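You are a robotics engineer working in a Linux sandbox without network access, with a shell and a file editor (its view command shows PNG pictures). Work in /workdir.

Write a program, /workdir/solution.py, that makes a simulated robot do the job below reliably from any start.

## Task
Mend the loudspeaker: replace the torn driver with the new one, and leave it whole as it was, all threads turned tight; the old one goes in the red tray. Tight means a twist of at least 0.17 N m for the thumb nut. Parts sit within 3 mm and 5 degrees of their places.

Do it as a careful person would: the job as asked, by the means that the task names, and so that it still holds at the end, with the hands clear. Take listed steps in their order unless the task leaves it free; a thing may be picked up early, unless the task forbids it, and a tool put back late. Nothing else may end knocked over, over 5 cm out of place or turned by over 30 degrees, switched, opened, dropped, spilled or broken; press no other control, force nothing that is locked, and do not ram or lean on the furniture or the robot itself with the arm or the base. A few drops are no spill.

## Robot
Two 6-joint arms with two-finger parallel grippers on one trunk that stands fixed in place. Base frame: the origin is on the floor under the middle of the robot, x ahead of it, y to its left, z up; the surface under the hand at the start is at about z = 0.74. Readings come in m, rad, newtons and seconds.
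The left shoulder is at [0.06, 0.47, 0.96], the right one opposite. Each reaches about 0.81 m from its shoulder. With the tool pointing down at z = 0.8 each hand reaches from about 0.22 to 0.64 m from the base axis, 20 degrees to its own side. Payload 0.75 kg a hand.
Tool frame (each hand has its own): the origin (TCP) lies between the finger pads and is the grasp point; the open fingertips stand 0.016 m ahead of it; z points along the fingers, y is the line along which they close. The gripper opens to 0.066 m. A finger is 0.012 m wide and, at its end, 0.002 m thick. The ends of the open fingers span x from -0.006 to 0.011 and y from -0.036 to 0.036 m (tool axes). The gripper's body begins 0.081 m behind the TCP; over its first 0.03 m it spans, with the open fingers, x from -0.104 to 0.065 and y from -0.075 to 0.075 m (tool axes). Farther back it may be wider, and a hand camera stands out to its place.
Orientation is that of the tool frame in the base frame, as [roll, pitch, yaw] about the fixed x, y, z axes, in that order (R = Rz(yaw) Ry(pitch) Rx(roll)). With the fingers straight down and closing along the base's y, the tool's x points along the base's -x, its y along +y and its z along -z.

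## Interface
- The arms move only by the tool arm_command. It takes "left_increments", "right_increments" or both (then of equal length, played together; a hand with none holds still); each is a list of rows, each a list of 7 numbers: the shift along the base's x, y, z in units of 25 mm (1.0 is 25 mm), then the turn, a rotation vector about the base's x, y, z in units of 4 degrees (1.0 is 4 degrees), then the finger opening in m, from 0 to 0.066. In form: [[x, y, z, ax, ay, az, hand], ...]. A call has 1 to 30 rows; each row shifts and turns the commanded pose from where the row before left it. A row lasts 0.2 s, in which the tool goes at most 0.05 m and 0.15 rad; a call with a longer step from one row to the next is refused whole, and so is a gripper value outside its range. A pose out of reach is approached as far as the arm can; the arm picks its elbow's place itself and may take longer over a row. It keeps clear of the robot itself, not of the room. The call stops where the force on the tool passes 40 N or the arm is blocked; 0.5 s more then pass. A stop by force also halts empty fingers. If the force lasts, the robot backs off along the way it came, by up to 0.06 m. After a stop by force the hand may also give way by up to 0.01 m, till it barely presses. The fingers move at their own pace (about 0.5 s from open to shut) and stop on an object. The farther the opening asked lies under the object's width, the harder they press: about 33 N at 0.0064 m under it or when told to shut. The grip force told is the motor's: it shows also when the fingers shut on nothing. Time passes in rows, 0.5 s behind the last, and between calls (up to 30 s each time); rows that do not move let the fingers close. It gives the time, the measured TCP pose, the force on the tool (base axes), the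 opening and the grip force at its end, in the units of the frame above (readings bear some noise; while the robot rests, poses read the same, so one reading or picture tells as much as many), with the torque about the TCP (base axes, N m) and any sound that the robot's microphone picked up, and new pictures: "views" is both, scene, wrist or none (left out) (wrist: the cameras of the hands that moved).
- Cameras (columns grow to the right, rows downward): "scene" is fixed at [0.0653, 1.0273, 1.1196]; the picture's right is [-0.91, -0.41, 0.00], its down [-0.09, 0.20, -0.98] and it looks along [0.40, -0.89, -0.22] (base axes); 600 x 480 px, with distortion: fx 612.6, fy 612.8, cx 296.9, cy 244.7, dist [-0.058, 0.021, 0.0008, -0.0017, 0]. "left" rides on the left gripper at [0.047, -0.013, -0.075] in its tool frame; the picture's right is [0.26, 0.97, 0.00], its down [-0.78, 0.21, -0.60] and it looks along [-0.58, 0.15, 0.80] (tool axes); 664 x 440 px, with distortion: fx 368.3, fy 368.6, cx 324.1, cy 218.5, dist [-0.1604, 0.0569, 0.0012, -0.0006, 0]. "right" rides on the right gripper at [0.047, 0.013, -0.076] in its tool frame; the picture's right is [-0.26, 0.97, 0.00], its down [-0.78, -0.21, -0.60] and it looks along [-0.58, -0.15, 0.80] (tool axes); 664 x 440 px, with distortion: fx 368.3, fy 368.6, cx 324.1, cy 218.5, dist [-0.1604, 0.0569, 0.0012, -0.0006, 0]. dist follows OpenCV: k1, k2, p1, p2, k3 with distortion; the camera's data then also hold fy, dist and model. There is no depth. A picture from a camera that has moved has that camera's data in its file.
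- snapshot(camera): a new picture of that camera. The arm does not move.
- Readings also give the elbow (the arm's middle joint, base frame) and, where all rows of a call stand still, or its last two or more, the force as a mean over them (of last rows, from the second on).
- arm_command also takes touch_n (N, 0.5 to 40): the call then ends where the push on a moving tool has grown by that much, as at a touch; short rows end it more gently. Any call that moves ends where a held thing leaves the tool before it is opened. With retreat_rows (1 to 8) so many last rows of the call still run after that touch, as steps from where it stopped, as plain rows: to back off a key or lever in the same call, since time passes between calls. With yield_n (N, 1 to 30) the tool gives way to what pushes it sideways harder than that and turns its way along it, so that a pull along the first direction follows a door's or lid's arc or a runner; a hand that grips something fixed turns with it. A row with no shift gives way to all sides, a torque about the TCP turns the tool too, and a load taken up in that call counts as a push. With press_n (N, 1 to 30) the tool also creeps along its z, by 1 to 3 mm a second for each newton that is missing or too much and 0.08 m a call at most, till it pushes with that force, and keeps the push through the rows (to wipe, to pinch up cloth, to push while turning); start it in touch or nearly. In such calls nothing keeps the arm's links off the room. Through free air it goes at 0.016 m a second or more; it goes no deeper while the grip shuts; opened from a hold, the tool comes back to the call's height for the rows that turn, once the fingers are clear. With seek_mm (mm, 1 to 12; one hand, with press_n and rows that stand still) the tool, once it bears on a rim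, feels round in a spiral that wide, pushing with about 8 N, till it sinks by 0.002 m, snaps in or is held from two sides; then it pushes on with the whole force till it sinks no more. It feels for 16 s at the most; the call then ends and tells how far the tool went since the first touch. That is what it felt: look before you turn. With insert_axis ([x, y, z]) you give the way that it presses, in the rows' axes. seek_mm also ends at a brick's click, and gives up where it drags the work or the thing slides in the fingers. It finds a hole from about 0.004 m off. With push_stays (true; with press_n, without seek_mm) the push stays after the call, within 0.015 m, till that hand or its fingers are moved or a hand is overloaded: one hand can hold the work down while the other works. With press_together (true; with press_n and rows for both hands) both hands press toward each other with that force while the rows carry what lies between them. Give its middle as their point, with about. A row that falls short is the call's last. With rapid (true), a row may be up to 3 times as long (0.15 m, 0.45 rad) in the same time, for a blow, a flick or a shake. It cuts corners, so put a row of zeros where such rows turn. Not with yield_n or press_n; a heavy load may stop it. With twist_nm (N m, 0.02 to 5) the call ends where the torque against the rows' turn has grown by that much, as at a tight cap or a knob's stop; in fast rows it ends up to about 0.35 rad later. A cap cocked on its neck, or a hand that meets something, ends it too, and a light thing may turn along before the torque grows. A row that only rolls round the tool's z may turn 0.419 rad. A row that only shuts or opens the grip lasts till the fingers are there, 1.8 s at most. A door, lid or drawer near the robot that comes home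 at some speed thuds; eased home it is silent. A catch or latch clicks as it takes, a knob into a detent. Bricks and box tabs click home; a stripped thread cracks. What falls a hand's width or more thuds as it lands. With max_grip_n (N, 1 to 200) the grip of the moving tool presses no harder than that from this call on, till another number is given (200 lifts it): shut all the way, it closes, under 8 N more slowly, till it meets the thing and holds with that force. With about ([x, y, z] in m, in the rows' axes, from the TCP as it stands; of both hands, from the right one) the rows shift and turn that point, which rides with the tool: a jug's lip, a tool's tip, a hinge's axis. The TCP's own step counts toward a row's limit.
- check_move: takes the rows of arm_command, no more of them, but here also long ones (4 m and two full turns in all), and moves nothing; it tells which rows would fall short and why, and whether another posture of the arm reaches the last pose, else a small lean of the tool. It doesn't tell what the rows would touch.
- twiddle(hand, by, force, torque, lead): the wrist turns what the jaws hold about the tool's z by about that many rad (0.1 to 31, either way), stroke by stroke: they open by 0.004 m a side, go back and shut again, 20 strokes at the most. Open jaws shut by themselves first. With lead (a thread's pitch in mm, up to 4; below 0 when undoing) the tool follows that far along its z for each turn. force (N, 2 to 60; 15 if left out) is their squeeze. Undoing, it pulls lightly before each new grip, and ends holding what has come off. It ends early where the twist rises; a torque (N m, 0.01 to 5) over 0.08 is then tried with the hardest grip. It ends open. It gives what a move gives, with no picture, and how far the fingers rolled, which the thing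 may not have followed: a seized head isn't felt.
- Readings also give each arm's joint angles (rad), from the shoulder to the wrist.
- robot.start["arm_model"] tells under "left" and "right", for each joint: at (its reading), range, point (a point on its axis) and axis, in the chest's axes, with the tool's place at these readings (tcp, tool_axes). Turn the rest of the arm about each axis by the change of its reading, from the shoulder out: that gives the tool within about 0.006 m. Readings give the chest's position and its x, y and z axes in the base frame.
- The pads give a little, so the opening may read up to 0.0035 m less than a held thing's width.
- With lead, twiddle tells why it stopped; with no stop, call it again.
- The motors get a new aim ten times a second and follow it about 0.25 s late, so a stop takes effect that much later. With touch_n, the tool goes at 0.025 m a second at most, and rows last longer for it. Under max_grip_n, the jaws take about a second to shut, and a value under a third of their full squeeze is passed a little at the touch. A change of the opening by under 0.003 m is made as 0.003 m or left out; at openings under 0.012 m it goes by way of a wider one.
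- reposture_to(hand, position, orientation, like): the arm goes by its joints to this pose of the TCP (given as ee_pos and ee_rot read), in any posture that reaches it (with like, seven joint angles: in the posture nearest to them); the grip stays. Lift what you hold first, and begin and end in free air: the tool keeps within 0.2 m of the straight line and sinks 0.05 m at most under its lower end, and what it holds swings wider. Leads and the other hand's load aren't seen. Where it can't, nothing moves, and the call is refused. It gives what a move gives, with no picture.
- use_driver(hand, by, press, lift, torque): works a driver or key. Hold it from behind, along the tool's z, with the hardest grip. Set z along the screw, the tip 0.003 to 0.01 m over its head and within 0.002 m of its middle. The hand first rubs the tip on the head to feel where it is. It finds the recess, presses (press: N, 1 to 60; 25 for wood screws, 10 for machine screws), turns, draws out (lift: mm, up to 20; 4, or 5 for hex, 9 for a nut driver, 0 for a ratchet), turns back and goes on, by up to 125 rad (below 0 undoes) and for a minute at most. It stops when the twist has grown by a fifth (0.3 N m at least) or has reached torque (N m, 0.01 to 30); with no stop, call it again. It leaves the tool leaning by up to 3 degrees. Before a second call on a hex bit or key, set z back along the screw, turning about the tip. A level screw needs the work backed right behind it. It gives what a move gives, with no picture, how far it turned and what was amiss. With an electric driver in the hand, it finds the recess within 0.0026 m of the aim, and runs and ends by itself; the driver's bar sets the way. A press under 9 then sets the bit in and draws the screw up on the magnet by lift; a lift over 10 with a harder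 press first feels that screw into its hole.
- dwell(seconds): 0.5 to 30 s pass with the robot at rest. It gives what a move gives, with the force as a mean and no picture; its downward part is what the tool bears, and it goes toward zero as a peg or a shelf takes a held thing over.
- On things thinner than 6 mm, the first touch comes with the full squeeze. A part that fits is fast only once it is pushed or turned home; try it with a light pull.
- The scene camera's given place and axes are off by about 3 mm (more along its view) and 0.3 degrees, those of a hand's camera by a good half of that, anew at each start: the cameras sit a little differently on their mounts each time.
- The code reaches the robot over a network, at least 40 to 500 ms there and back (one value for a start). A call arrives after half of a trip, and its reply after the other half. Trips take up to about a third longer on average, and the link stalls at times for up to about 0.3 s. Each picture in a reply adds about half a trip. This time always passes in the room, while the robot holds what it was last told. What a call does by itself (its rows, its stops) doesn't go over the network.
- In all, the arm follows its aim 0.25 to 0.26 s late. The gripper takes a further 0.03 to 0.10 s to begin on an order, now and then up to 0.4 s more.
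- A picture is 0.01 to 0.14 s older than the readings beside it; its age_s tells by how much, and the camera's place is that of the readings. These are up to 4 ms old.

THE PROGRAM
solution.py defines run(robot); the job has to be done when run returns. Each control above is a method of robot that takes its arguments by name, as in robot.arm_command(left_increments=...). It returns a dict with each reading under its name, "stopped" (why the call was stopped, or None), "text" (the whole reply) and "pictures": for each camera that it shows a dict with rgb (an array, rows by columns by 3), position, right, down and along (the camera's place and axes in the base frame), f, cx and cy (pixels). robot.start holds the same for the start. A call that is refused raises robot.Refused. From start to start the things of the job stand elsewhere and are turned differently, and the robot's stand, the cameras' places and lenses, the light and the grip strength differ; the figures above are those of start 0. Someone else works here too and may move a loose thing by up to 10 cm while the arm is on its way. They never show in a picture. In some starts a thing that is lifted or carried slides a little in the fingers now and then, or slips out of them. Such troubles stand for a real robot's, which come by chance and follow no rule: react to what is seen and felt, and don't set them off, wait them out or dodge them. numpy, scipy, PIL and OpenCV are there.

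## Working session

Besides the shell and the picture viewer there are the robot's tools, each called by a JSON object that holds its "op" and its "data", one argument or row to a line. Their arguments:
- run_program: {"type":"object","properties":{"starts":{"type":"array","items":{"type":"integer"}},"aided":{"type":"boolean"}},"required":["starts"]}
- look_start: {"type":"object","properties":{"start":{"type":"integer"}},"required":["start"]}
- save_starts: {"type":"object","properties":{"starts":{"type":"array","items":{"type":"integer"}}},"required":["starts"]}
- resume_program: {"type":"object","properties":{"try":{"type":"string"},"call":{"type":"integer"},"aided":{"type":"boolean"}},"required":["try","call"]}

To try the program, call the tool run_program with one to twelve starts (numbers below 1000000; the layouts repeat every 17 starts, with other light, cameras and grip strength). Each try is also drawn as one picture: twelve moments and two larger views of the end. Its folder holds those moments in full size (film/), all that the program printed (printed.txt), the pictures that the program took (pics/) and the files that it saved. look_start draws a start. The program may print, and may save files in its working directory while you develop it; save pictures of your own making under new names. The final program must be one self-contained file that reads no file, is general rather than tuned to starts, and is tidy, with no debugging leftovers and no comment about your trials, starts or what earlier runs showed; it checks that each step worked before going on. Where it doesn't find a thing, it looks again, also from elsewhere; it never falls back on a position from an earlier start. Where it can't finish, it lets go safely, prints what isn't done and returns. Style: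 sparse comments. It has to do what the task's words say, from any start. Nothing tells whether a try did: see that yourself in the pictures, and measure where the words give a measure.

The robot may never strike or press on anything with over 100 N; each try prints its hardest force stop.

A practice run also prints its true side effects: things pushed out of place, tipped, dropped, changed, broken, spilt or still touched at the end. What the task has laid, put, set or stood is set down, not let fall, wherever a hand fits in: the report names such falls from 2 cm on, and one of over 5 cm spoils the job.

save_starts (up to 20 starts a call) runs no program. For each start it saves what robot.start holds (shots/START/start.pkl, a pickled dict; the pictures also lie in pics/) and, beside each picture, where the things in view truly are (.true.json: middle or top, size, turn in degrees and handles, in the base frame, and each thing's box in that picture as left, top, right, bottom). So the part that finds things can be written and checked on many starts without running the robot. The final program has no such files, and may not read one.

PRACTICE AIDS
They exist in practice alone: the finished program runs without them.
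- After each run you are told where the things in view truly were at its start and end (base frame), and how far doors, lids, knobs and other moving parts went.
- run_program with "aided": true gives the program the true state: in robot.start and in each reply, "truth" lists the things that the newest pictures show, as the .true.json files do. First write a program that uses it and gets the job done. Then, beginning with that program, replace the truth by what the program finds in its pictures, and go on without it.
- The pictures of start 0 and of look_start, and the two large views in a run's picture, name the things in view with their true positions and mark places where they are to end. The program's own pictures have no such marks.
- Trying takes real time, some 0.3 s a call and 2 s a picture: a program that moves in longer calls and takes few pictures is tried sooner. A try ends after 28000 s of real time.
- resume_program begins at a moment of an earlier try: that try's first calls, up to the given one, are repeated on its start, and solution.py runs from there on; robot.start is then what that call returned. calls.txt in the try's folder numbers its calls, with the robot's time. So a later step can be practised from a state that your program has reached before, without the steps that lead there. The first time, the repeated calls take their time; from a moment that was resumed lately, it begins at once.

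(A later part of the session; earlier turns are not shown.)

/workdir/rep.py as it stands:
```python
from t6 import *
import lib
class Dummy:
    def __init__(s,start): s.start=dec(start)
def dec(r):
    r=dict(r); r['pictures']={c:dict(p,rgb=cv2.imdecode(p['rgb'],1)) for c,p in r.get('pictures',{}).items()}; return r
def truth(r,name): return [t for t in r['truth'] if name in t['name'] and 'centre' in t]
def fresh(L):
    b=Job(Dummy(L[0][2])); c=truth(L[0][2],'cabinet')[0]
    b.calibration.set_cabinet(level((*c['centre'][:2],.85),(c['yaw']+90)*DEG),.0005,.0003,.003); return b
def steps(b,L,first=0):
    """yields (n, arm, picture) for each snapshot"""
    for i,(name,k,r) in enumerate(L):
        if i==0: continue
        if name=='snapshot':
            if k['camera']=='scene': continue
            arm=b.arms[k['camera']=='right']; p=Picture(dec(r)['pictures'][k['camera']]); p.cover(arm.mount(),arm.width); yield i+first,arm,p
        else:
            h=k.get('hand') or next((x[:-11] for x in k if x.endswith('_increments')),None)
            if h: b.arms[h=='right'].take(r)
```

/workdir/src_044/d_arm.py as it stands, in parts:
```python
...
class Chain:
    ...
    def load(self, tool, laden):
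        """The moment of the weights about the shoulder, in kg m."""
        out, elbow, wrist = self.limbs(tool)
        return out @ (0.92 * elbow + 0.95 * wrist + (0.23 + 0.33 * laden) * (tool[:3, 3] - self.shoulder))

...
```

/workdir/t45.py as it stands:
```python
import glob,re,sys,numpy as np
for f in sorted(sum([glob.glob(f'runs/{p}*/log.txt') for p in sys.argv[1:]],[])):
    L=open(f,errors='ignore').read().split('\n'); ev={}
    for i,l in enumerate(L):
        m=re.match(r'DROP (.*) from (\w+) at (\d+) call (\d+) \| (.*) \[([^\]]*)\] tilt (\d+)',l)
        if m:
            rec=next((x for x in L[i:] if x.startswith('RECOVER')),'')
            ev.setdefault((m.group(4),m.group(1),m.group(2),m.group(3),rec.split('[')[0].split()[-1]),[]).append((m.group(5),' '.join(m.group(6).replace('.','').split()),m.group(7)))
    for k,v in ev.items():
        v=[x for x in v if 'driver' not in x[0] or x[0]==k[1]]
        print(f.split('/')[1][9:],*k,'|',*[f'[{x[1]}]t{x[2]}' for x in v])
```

```bash
cd /workdir && python3 t45.py 044; cat mont.py; cat rr.py; cat replay.py | head -60; cat viz.py
```

```text
47 119 right nut studs 24 studs | [-55 66 7]t0 [-3 -70 44]t0
47 192 guard studs 47 studs | [-4 -4 35]t0
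47 339 right sleeve baffle 66 baffle | [-72 24 11]t0 [-72 -34 11]t0
47 391 left sleeve baffle 29 baffle | [-71 24 11]t0 [-2 -70 15]t0
47 465 right nut baffle 86 baffle | [-55 65 7]t0 [-38 -70 7]t0
48 94 left nut studs 44 baffle | [-31 74 7]t180 [-1 -69 38]t0
48 168 guard studs 27 studs | [-1 -1 35]t0
48 208 left sleeve studs 91 baffle | [-67 27 7]t90 [-2 -70 15]t0
49 129 right nut studs 65 table | [-58 63 6]t0 [-112 -216 -104]t180
49 156 right nut table 46 table | [-58 64 7]t0 [-109 -208 -103]t180
49 250 right sleeve studs 48 studs | [-75 30 11]t0 [-3 -66 15]t0
49 288 torn driver studs 43 studs | [-2 -1 -14]t0
49 333 new driver table 46 table | [-22 -264 -76]t0
49 392 right sleeve baffle 66 lost | [-75 28 11]t0 [-68 -10 9]t81
50 156 guard studs 34 studs | [-1 2 36]t0
50 195 left sleeve studs 61 lost | [46 72 8]t90 [-1 -63 16]t0
51 137 guard studs 77 lost | [-6 -29 31]t15
52 144 right nut studs 32 table | [-53 70 8]t0 [16 -174 -102]t0
52 186 guard studs 41 studs | [-0 3 36]t0
52 253 right sleeve studs 41 baffle | [-69 29 12]t0 [1 -65 16]t0
52 274 torn driver studs 25 studs | [-0 1 -13]t0
53 161 left sleeve studs 23 studs | [1 64 15]t0 [-2 -70 15]t0
53 204 right sleeve studs 61 studs | [-70 28 11]t0 [-0 -70 15]t0
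53 243 torn driver studs 26 studs | [-0 -2 -14]t0
53 292 new driver table 112 table | [-4 -270 -76]t0
53 376 left sleeve baffle 18 baffle | [-71 27 12]t0 [-2 -70 16]t0
53 540 left nut baffle 20 baffle | [-53 63 8]t0 [-2 -70 39]t0
54 91 left nut studs 17 studs | [-1 74 44]t0 [0 -59 38]t0
54 249 right sleeve studs 36 studs | [-71 33 11]t0 [-0 -60 15]t0
54 292 torn driver studs 73 lost | [-17 6 -2]t8
55 186 right sleeve studs 49 studs | [-72 31 10]t0 [-1 -63 14]t0
55 283 right sleeve baffle 31 baffle | [-72 31 12]t0 [-73 -26 12]t0
55 326 left sleeve baffle 50 baffle | [-73 33 11]t0 [-1 -64 15]t0
55 375 guard table 147 table | [-19 -462 -101]t0
55 425 right nut baffle 35 baffle | [-55 71 7]t0 [-54 -66 7]t0
55 526 left nut baffle 105 baffle | [-25 71 8]t0 [-0 -63 39]t0
56 60 left nut studs 34 lost | [52 328 -97]t90 [2 -67 38]t0 [45 344 -97]t90
57 182 left sleeve studs 94 lost | [-38 42 10]t74 [-5 -72 15]t0
58 155 left sleeve studs 31 studs | [2 67 15]t0 [1 -68 15]t0
58 194 right sleeve studs 43 studs | [-68 31 11]t0 [1 -68 15]t0
58 262 new driver table 141 table | [-2 -267 -76]t0
58 334 right sleeve baffle 83 baffle | [-68 29 11]t0 [-69 -31 11]t0
58 381 left sleeve baffle 24 baffle | [-67 29 11]t0 [2 -69 15]t0
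58 426 guard table 94 table | [-0 -483 -101]t0
import sys,cv2,numpy as np
def mont(out,files,cols=2,scale=1.0,crop=None):
    ims=[]
    for f in files:
        im=cv2.imread(f) if isinstance(f,str) else f
        if crop: im=im[crop[1]:crop[3],crop[0]:crop[2]]
        if ims and not crop: im=cv2.resize(im,(ims[0].shape[1],ims[0].shape[0]))
        else: im=cv2.resize(im,None,fx=scale,fy=scale,interpolation=cv2.INTER_CUBIC if scale>1 else cv2.INTER_AREA)
        im=im.copy()
        if isinstance(f,str): cv2.putText(im,f.split('/')[-1][:-4],(3,im.shape[0]-5),0,0.45,(0,255,0),1)
        ims.append(im)
    while len(ims)%cols: ims.append(np.zeros_like(ims[0]))
    cv2.imwrite(out,np.vstack([np.hstack(ims[i:i+cols]) for i in range(0,len(ims),cols)]))
if __name__=='__main__':
    crop=None; a=sys.argv[1:]
    if a[3].count(',')==3: crop=list(map(int,a.pop(3).split(',')))
    mont(a[0],a[3:],int(a[1]),float(a[2]),crop)
import pickle,numpy as np
np.set_printoptions(precision=1,suppress=True,linewidth=150)
def load(run):
    h=open(f'/workdir/runs/{run}/rec.pkl','rb'); recs=[]
    while True:
        try: recs.append(pickle.load(h))
        except Exception: return recs
# replays a recorded run through the present code; collects the looks
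import sys,os; sys.path.insert(0,'/workdir')
from rep import load,dec
class Replay:
    class Refused(Exception): pass
    def __init__(s,f): s.L=load(f); s.start=dec(s.L[0][2]); s.i=0
    def __getattr__(s,name):
        def call(**k):
            s.i+=1
            if s.i>=len(s.L): raise EOFError
            assert s.L[s.i][0]==name,(s.i,name,s.L[s.i][0]); return dec(s.L[s.i][2])
        return call
from lib import *
import pickle
from mont import mont
np.set_printoptions(suppress=True,linewidth=200,precision=3)
def overlay(fit,k=0,scale=2,gamma=0.6,crop=None):
    pic,cam,_=fit.views[k]
    im=(255*(pic.rgb[:,:,::-1]/255.)**gamma).astype(np.uint8); 
    cs,_=cv2.findContours(pic.covered,cv2.RETR_LIST,cv2.CHAIN_APPROX_NONE); im=im.copy(); cv2.drawContours(im,cs,-1,(255,100,0),1)
    im=cv2.resize(im,None,fx=scale,fy=scale,interpolation=cv2.INTER_CUBIC)
    for c,n,o in fit.outlines():
        if o.picture is not pic: continue
        o.search(3); m,a=o.misses(fit.between(c,n),1.0)
        for (u,v),g in zip(o.pixels,a):
            cv2.circle(im,(int(((u+.5)*scale-.5)*16),int(((v+.5)*scale-.5)*16)),12 if scale<3 else 18,(0,255,0) if g>0.25 else (0,0,255),-1,cv2.LINE_AA,4)
    if crop: im=im[int(crop[1]*scale):int(crop[3]*scale),int(crop[0]*scale):int(crop[2]*scale)]
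    return im
def tool(r,h): return pose(r[h+'_ee_pos'],Rotation.from_euler('xyz',r[h+'_ee_rot']).as_matrix())
def f6(T): v=six_of(T); return '[%5.2f %5.2f %5.2f | %6.2f %6.2f %6.2f]'%(*(v[:3]/DEG),*(v[3:]/MM))
def heat(views,curve,A,B,occl=True):
    """views: (pic, part_in_camera, occluders); curve(a,b)->(points,tangents) in mm"""
    H=np.zeros((len(B),len(A))); N=H.copy()
    pts=[[curve(a,b) for a in A] for b in B]
    P=np.array([[c[0] for c in row] for row in pts])*MM; Tn=np.array([[c[1] for c in row] for row in pts])
    sh=P.shape[:3]; P=P.reshape(-1,3); Tn=Tn.reshape(-1,3)
    for pic,T,oc in views:
        Pc=apply(T,P); px=pic.project(Pc); n=unit(pic.project(Pc+Tn@T[:3,:3].T*1e-4)-px)[:,::-1]*[1,-1]
        ok=pic.shows(Pc)
        for s,w in oc:
            l=inv(w); ok[ok]=~s.hides(l[:3,3],apply(l,Pc[ok]))
        def smp(q): 
            q=q.reshape(sh[0]*sh[1],sh[2],2); return pic.sample(pic.soft,q)
        g=(np.sqrt(((smp(px+.5*n)-smp(px-.5*n))**2).mean(2))/(smp(px+2*n)+smp(px-2*n)).mean(2)*2).reshape(-1); g=g/(g+.15)
        H+=(g*ok).reshape(sh).sum(2); N+=ok.reshape(sh).sum(2)
    return H/(N+0.02*N.max()+1e-9)
def peaks(H,A,B,n=10):
    from scipy.ndimage import maximum_filter,gaussian_filter
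    H=gaussian_filter(H,0.7); m=(H==maximum_filter(H,5)); idx=sorted(zip(-H[m],*np.nonzero(m)))[:n]
    return ' '.join('(%.1f,%.1f:%.2f)'%(A[j],B[i],-v) for v,i,j in sorted(idx,key=lambda t:t[2]))
def ring(r,z,x=0,y=0,n=40):
    a=np.linspace(0,2*np.pi,n,endpoint=False)+.03; return np.c_[x+r*np.cos(a),y+r*np.sin(a),z+0*a],np.c_[-np.sin(a),np.cos(a),0*a]
def seg(a,b,n=10):
    a=np.array(a,float);b=np.array(b,float); return np.linspace(a,b,n),np.tile(unit(b-a),(n,1))
```

```bash
cd /workdir && ls runs/044_start48/ov | sed -n 1,200p | tr '\n' ' ' | cut -c1-900; echo; python3 mont.py v/m.png 2 0.8 runs/044_start48/ov/0099.jpg runs/044_start48/ov/0214.jpg runs/044_start49/ov/0136.jpg runs/044_start49/ov/0397.jpg
```

```text
0000.jpg 0004.jpg 0005.jpg 0009.jpg 0011.jpg 0013.jpg 0017.jpg 0021.jpg 0023.jpg 0027.jpg 0029.jpg 0031.jpg 0035.jpg 0037.jpg 0041.jpg 0043.jpg 0046.jpg 0048.jpg 0051.jpg 0053.jpg 0055.jpg 0061.jpg 0064.jpg 0069.jpg 0072.jpg 0075.jpg 0082.jpg 0090.jpg 0096.jpg 0099.jpg 0103.jpg 0105.jpg 0107.jpg 0110.jpg 0112.jpg 0114.jpg 0116.jpg 0118.jpg 0120.jpg 0123.jpg 0125.jpg 0127.jpg 0129.jpg 0131.jpg 0133.jpg 0136.jpg 0141.jpg 0147.jpg 0149.jpg 0155.jpg 0157.jpg 0160.jpg 0170.jpg 0173.jpg 0175.jpg 0181.jpg 0184.jpg 0191.jpg 0196.jpg 0204.jpg 0210.jpg 0214.jpg 0216.jpg 0218.jpg 0220.jpg 0229.jpg 0231.jpg 0238.jpg 0243.jpg 0254.jpg 0257.jpg 0265.jpg 0270.jpg 0272.jpg 0279.jpg 0283.jpg 0288.jpg 0297.jpg 0299.jpg 0307.jpg 0310.jpg 0315.jpg 0317.jpg 0323.jpg 0328.jpg 0336.jpg 0340.jpg 0342.jpg 0344.jpg 0346.jpg 0348.jpg 0352.jpg 0355.jpg 0358.jpg 0361.jpg 0364.jpg 0366.jpg 0370.jpg 0371.jpg 0375.jpg 
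```

View /workdir/v/m.png

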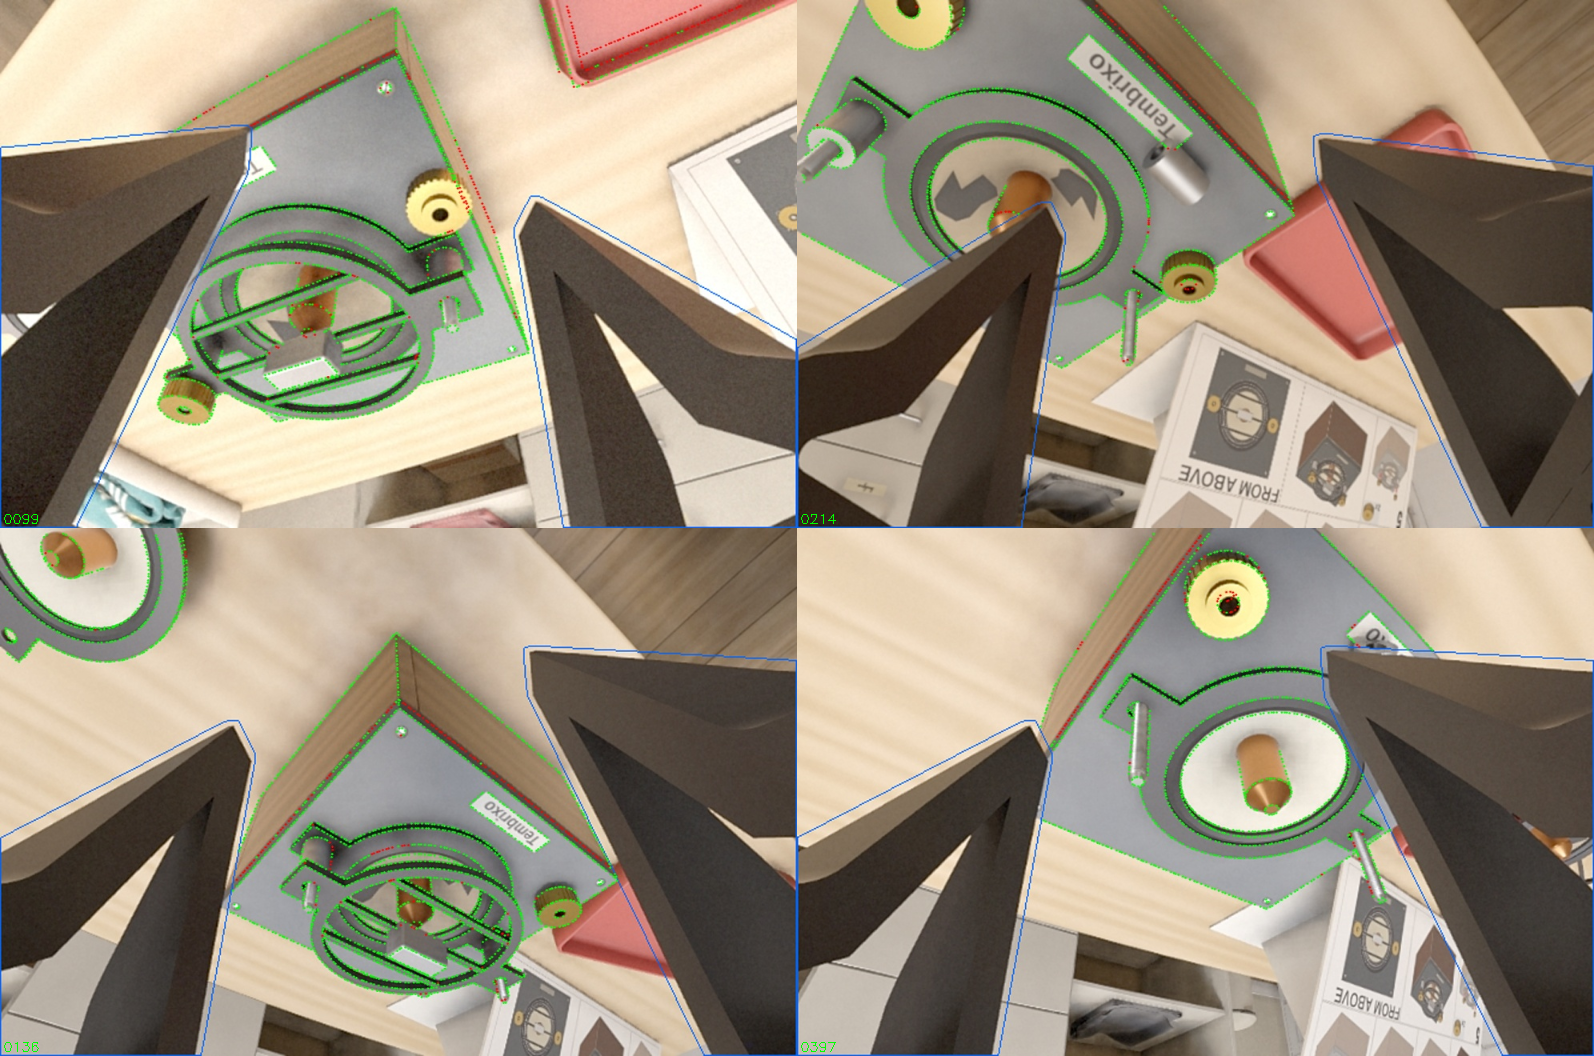

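```bash
cd /workdir && python3 - <<'E'
import pickle,numpy as np
s=pickle.load(open('shots/0/start.pkl','rb'))
for k in 'left','right':
    m=s['arm_model'][k]; print(k,m['range']); print(m['axis']); print(m['point'],m['tcp'])
E
cat ed.py rep.py; grep -n "DROP" runs/044_start56/log.txt; grep -n "TRUTH" runs/044_start56/log.txt | tail -12;  grep -n "TRUTH" runs/043_start30/log.txt | tail -8; grep -n "TRUTH\|held thing" runs/013_start0/log.txt | tail; ls runs/013_start0
```

```text
left [[-3.05433, 3.05433], [-1.81514, 1.22173], [0.0, 0.0], [0.03491, 3.10669], [-3.05433, 3.05433], [-1.8326, 2.19911], [-3.05433, 3.05433]]
[[0.0, 0.0, -1.0], [0.7811, 0.6244, 0.0], [0.0, 0.0, 0.0], [0.7811, 0.6244, 0.0], [-0.6236, 0.7802, 0.0499], [0.7812, 0.6243, 0.001], [0.0088, -0.0125, 0.9999]]
[[0.06, 0.47, -0.048], [0.06, 0.47, 0.0], [0.06, 0.47, 0.0], [0.1382, 0.3721, 0.279], [0.2629, 0.2161, 0.269], [0.3253, 0.1381, 0.2641], [0.3244, 0.1394, 0.1593]] [0.3236, 0.1406, 0.0643]
right [[-3.05433, 3.05433], [-1.81514, 1.22173], [0.0, 0.0], [0.03491, 3.10669], [-3.05433, 3.05433], [-1.8326, 2.19911], [-3.05433, 3.05433]]
[[0.0, 0.0, 1.0], [-0.7807, 0.6249, 0.0], [0.0, 0.0, 0.0], [-0.7807, 0.6249, 0.0], [0.6241, 0.7798, -0.0495], [-0.7806, 0.625, 0.0032], [-0.0116, -0.0093, -0.9999]]
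[[0.06, -0.47, -0.0481], [0.06, -0.47, 0.0], [0.06, -0.47, 0.0], [0.1386, -0.3718, 0.2788], [0.2634, -0.2158, 0.2689], [0.3258, -0.1378, 0.2639], [0.3246, -0.1388, 0.1592]] [0.3236, -0.1397, 0.0642]
def sub(f,a,b,n=1):
    s=open(f).read(); assert a in s,(f,a); open(f,'w').write(s.replace(a,b,n))
def between(f,a,b,new):
    s=open(f).read(); i=s.index(a); j=s.index(b,i) if b else len(s); open(f,'w').write(s[:i]+new+s[j:])
A,B,C,D,E,J=['src/'+n for n in('a_geom.py','b_shapes.py','c_vision.py','d_arm.py','e_bench.py','f_job.py')]
from t6 import *
import lib
class Dummy:
    def __init__(s,start): s.start=dec(start)
def dec(r):
    r=dict(r); r['pictures']={c:dict(p,rgb=cv2.imdecode(p['rgb'],1)) for c,p in r.get('pictures',{}).items()}; return r
def truth(r,name): return [t for t in r['truth'] if name in t['name'] and 'centre' in t]
def fresh(L):
    b=Job(Dummy(L[0][2])); c=truth(L[0][2],'cabinet')[0]
    b.calibration.set_cabinet(level((*c['centre'][:2],.85),(c['yaw']+90)*DEG),.0005,.0003,.003); return b
def steps(b,L,first=0):
    """yields (n, arm, picture) for each snapshot"""
    for i,(name,k,r) in enumerate(L):
        if i==0: continue
        if name=='snapshot':
            if k['camera']=='scene': continue
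            arm=b.arms[k['camera']=='right']; p=Picture(dec(r)['pictures'][k['camera']]); p.cover(arm.mount(),arm.width); yield i+first,arm,p
        else:
            h=k.get('hand') or next((x[:-11] for x in k if x.endswith('_increments')),None)
            if h: b.arms[h=='right'].take(r)
103:DROP left nut from studs at 34 call 60 | thumb nut [ 52. 328. -97.] tilt 90
104:DROP left nut from studs at 34 call 60 | thumb nut [  2. -67.  38.] tilt 0
105:DROP left nut from studs at 34 call 60 | thumb nut [ 45. 344. -97.] tilt 90
177:     TRUTH loudspeaker cabinet [0.414, -0.046, 0.816] -93.0 0
250:     TRUTH thumb nut [0.479, 0.294, 0.753] -70.0 90
251:     TRUTH thumb nut [0.41, -0.113, 0.888] -93.0 0
252:     TRUTH loudspeaker cabinet [0.414, -0.046, 0.816] -93.0 0
254:     TRUTH new driver [0.397, -0.36, 0.774] -41.0 0
255:     TRUTH spacer sleeve [0.418, 0.021, 0.865] -93.0 0
256:     TRUTH spacer sleeve [0.41, -0.113, 0.865] -93.0 0
257:     TRUTH speaker guard [0.414, -0.046, 0.885] -93.0 0
258:     TRUTH thumb nut [0.479, 0.294, 0.753] -70.0 90
259:     TRUTH thumb nut [0.41, -0.113, 0.888] -93.0 0
260:     TRUTH torn driver [0.414, -0.046, 0.836] -93.0 0
261:     TRUTH loudspeaker cabinet [0.414, -0.046, 0.816] -93.0 0
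532:     TRUTH new driver [0.392, -0.276, 0.774] 51.0 0
533:     TRUTH spacer sleeve [0.429, 0.076, 0.865] -98.0 0
534:     TRUTH spacer sleeve [0.411, -0.057, 0.865] -98.0 0
535:     TRUTH speaker guard [0.42, 0.01, 0.885] -98.0 0
536:     TRUTH thumb nut [0.437, 0.026, 0.857] -43.0 62
537:     TRUTH thumb nut [0.411, -0.057, 0.888] -98.0 0
538:     TRUTH torn driver [0.42, 0.01, 0.836] -98.0 0
539:     TRUTH loudspeaker cabinet [0.42, 0.01, 0.816] -98.0 0
27:     TRUTH thumb nut [0.41, 0.067, 0.888] -90.0 0
28:     TRUTH thumb nut [0.41, -0.067, 0.894] -101.0 0
61:     TRUTH thumb nut [0.41, 0.067, 0.888] -90.0 0
62:     TRUTH thumb nut [0.364, -0.073, 0.857] -85.0 0
63:     TRUTH loudspeaker cabinet [0.41, 0.0, 0.816] -90.0 0
76:  #47 t98 arm_ r n9 d[ 1.5  1.3 74.9] r2  -> [364.6 -72.4 915.2] F[ 0.8  1.6 -1.7] T[0.07, -0.08, -0.01] w0.0 g26 stopped in row 7 (right hand): the held thing left the tool; the commanded pose is now the measured one
calls.txt
ck_parked.pkl
ck_undone.pkl
film
film.png
log.txt
ov
pics
printed.txt
rec.pkl
solution.py
```

```bash
cd /workdir && ls runs/043_start30/ov | tr '\n' ' ' | cut -c180-500; echo; ls runs/044_start56/ov | tr '\n' ' '; python3 - <<'E'
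from rr import *
import cv2
from mont import mont
def pic(run,n):
    r=load(run)[n][2]; p=list(r['pictures'].values())[0]; return cv2.imdecode(p['rgb'],1)[:,:,::-1].copy()
L=load('043_start30'); print([(i,l[0]) for i,l in enumerate(L) if 58<i<85 and l[0]=='snapshot'])
L=load('044_start56'); print([(i,l[0]) for i,l in enumerate(L) if 58<i<95 and l[0]=='snapshot'])
E
```

```text
 0061.jpg 0064.jpg 0066.jpg 0068.jpg 0072.jpg 0075.jpg 0078.jpg 0081.jpg 0084.jpg 0086.jpg 0089.jpg 0090.jpg 0092.jpg 0094.jpg 0096.jpg 0100.jpg 0103.jpg 0106.jpg 0109.jpg 0112.jpg 0114.jpg 0117.jpg 0118.jpg 0120.jpg 0122.jpg 0124.jpg 0128.jpg 0131.jpg 0134.jpg 0137.jpg 0140.jpg 0142.jpg 0145.jpg 0146.jpg 0148.jpg 0150.

0000.jpg 0004.jpg 0005.jpg 0009.jpg 0011.jpg 0013.jpg 0016.jpg 0019.jpg 0021.jpg 0023.jpg 0026.jpg 0028.jpg 0030.jpg 0032.jpg 0034.jpg 0037.jpg 0039.jpg 0041.jpg 0044.jpg 0048.jpg 0056.jpg 0062.jpg 0065.jpg 0067.jpg 0069.jpg 0072.jpg 0075.jpg 0078.jpg 0081.jpg 0084.jpg 0086.jpg 0090.jpg 0091.jpg 0095.jpg 0097.jpg 0099.jpg 0102.jpg 0105.jpg 0108.jpg 0111.jpg 0114.jpg [(61, 'snapshot'), (64, 'snapshot'), (66, 'snapshot'), (68, 'snapshot'), (72, 'snapshot'), (75, 'snapshot'), (78, 'snapshot'), (81, 'snapshot'), (84, 'snapshot')]
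[(59, 'snapshot'), (60, 'snapshot'), (62, 'snapshot'), (65, 'snapshot'), (67, 'snapshot'), (69, 'snapshot'), (72, 'snapshot'), (75, 'snapshot'), (78, 'snapshot'), (81, 'snapshot'), (84, 'snapshot'), (86, 'snapshot'), (90, 'snapshot'), (91, 'snapshot')]
```

```bash
cd /workdir && python3 mont.py v/m.png 3 0.55 runs/043_start30/ov/00{61,64,66,68}.jpg runs/044_start56/ov/00{62,65,67,69,72,75,78,81}.jpg
```

```text
(no output)
```

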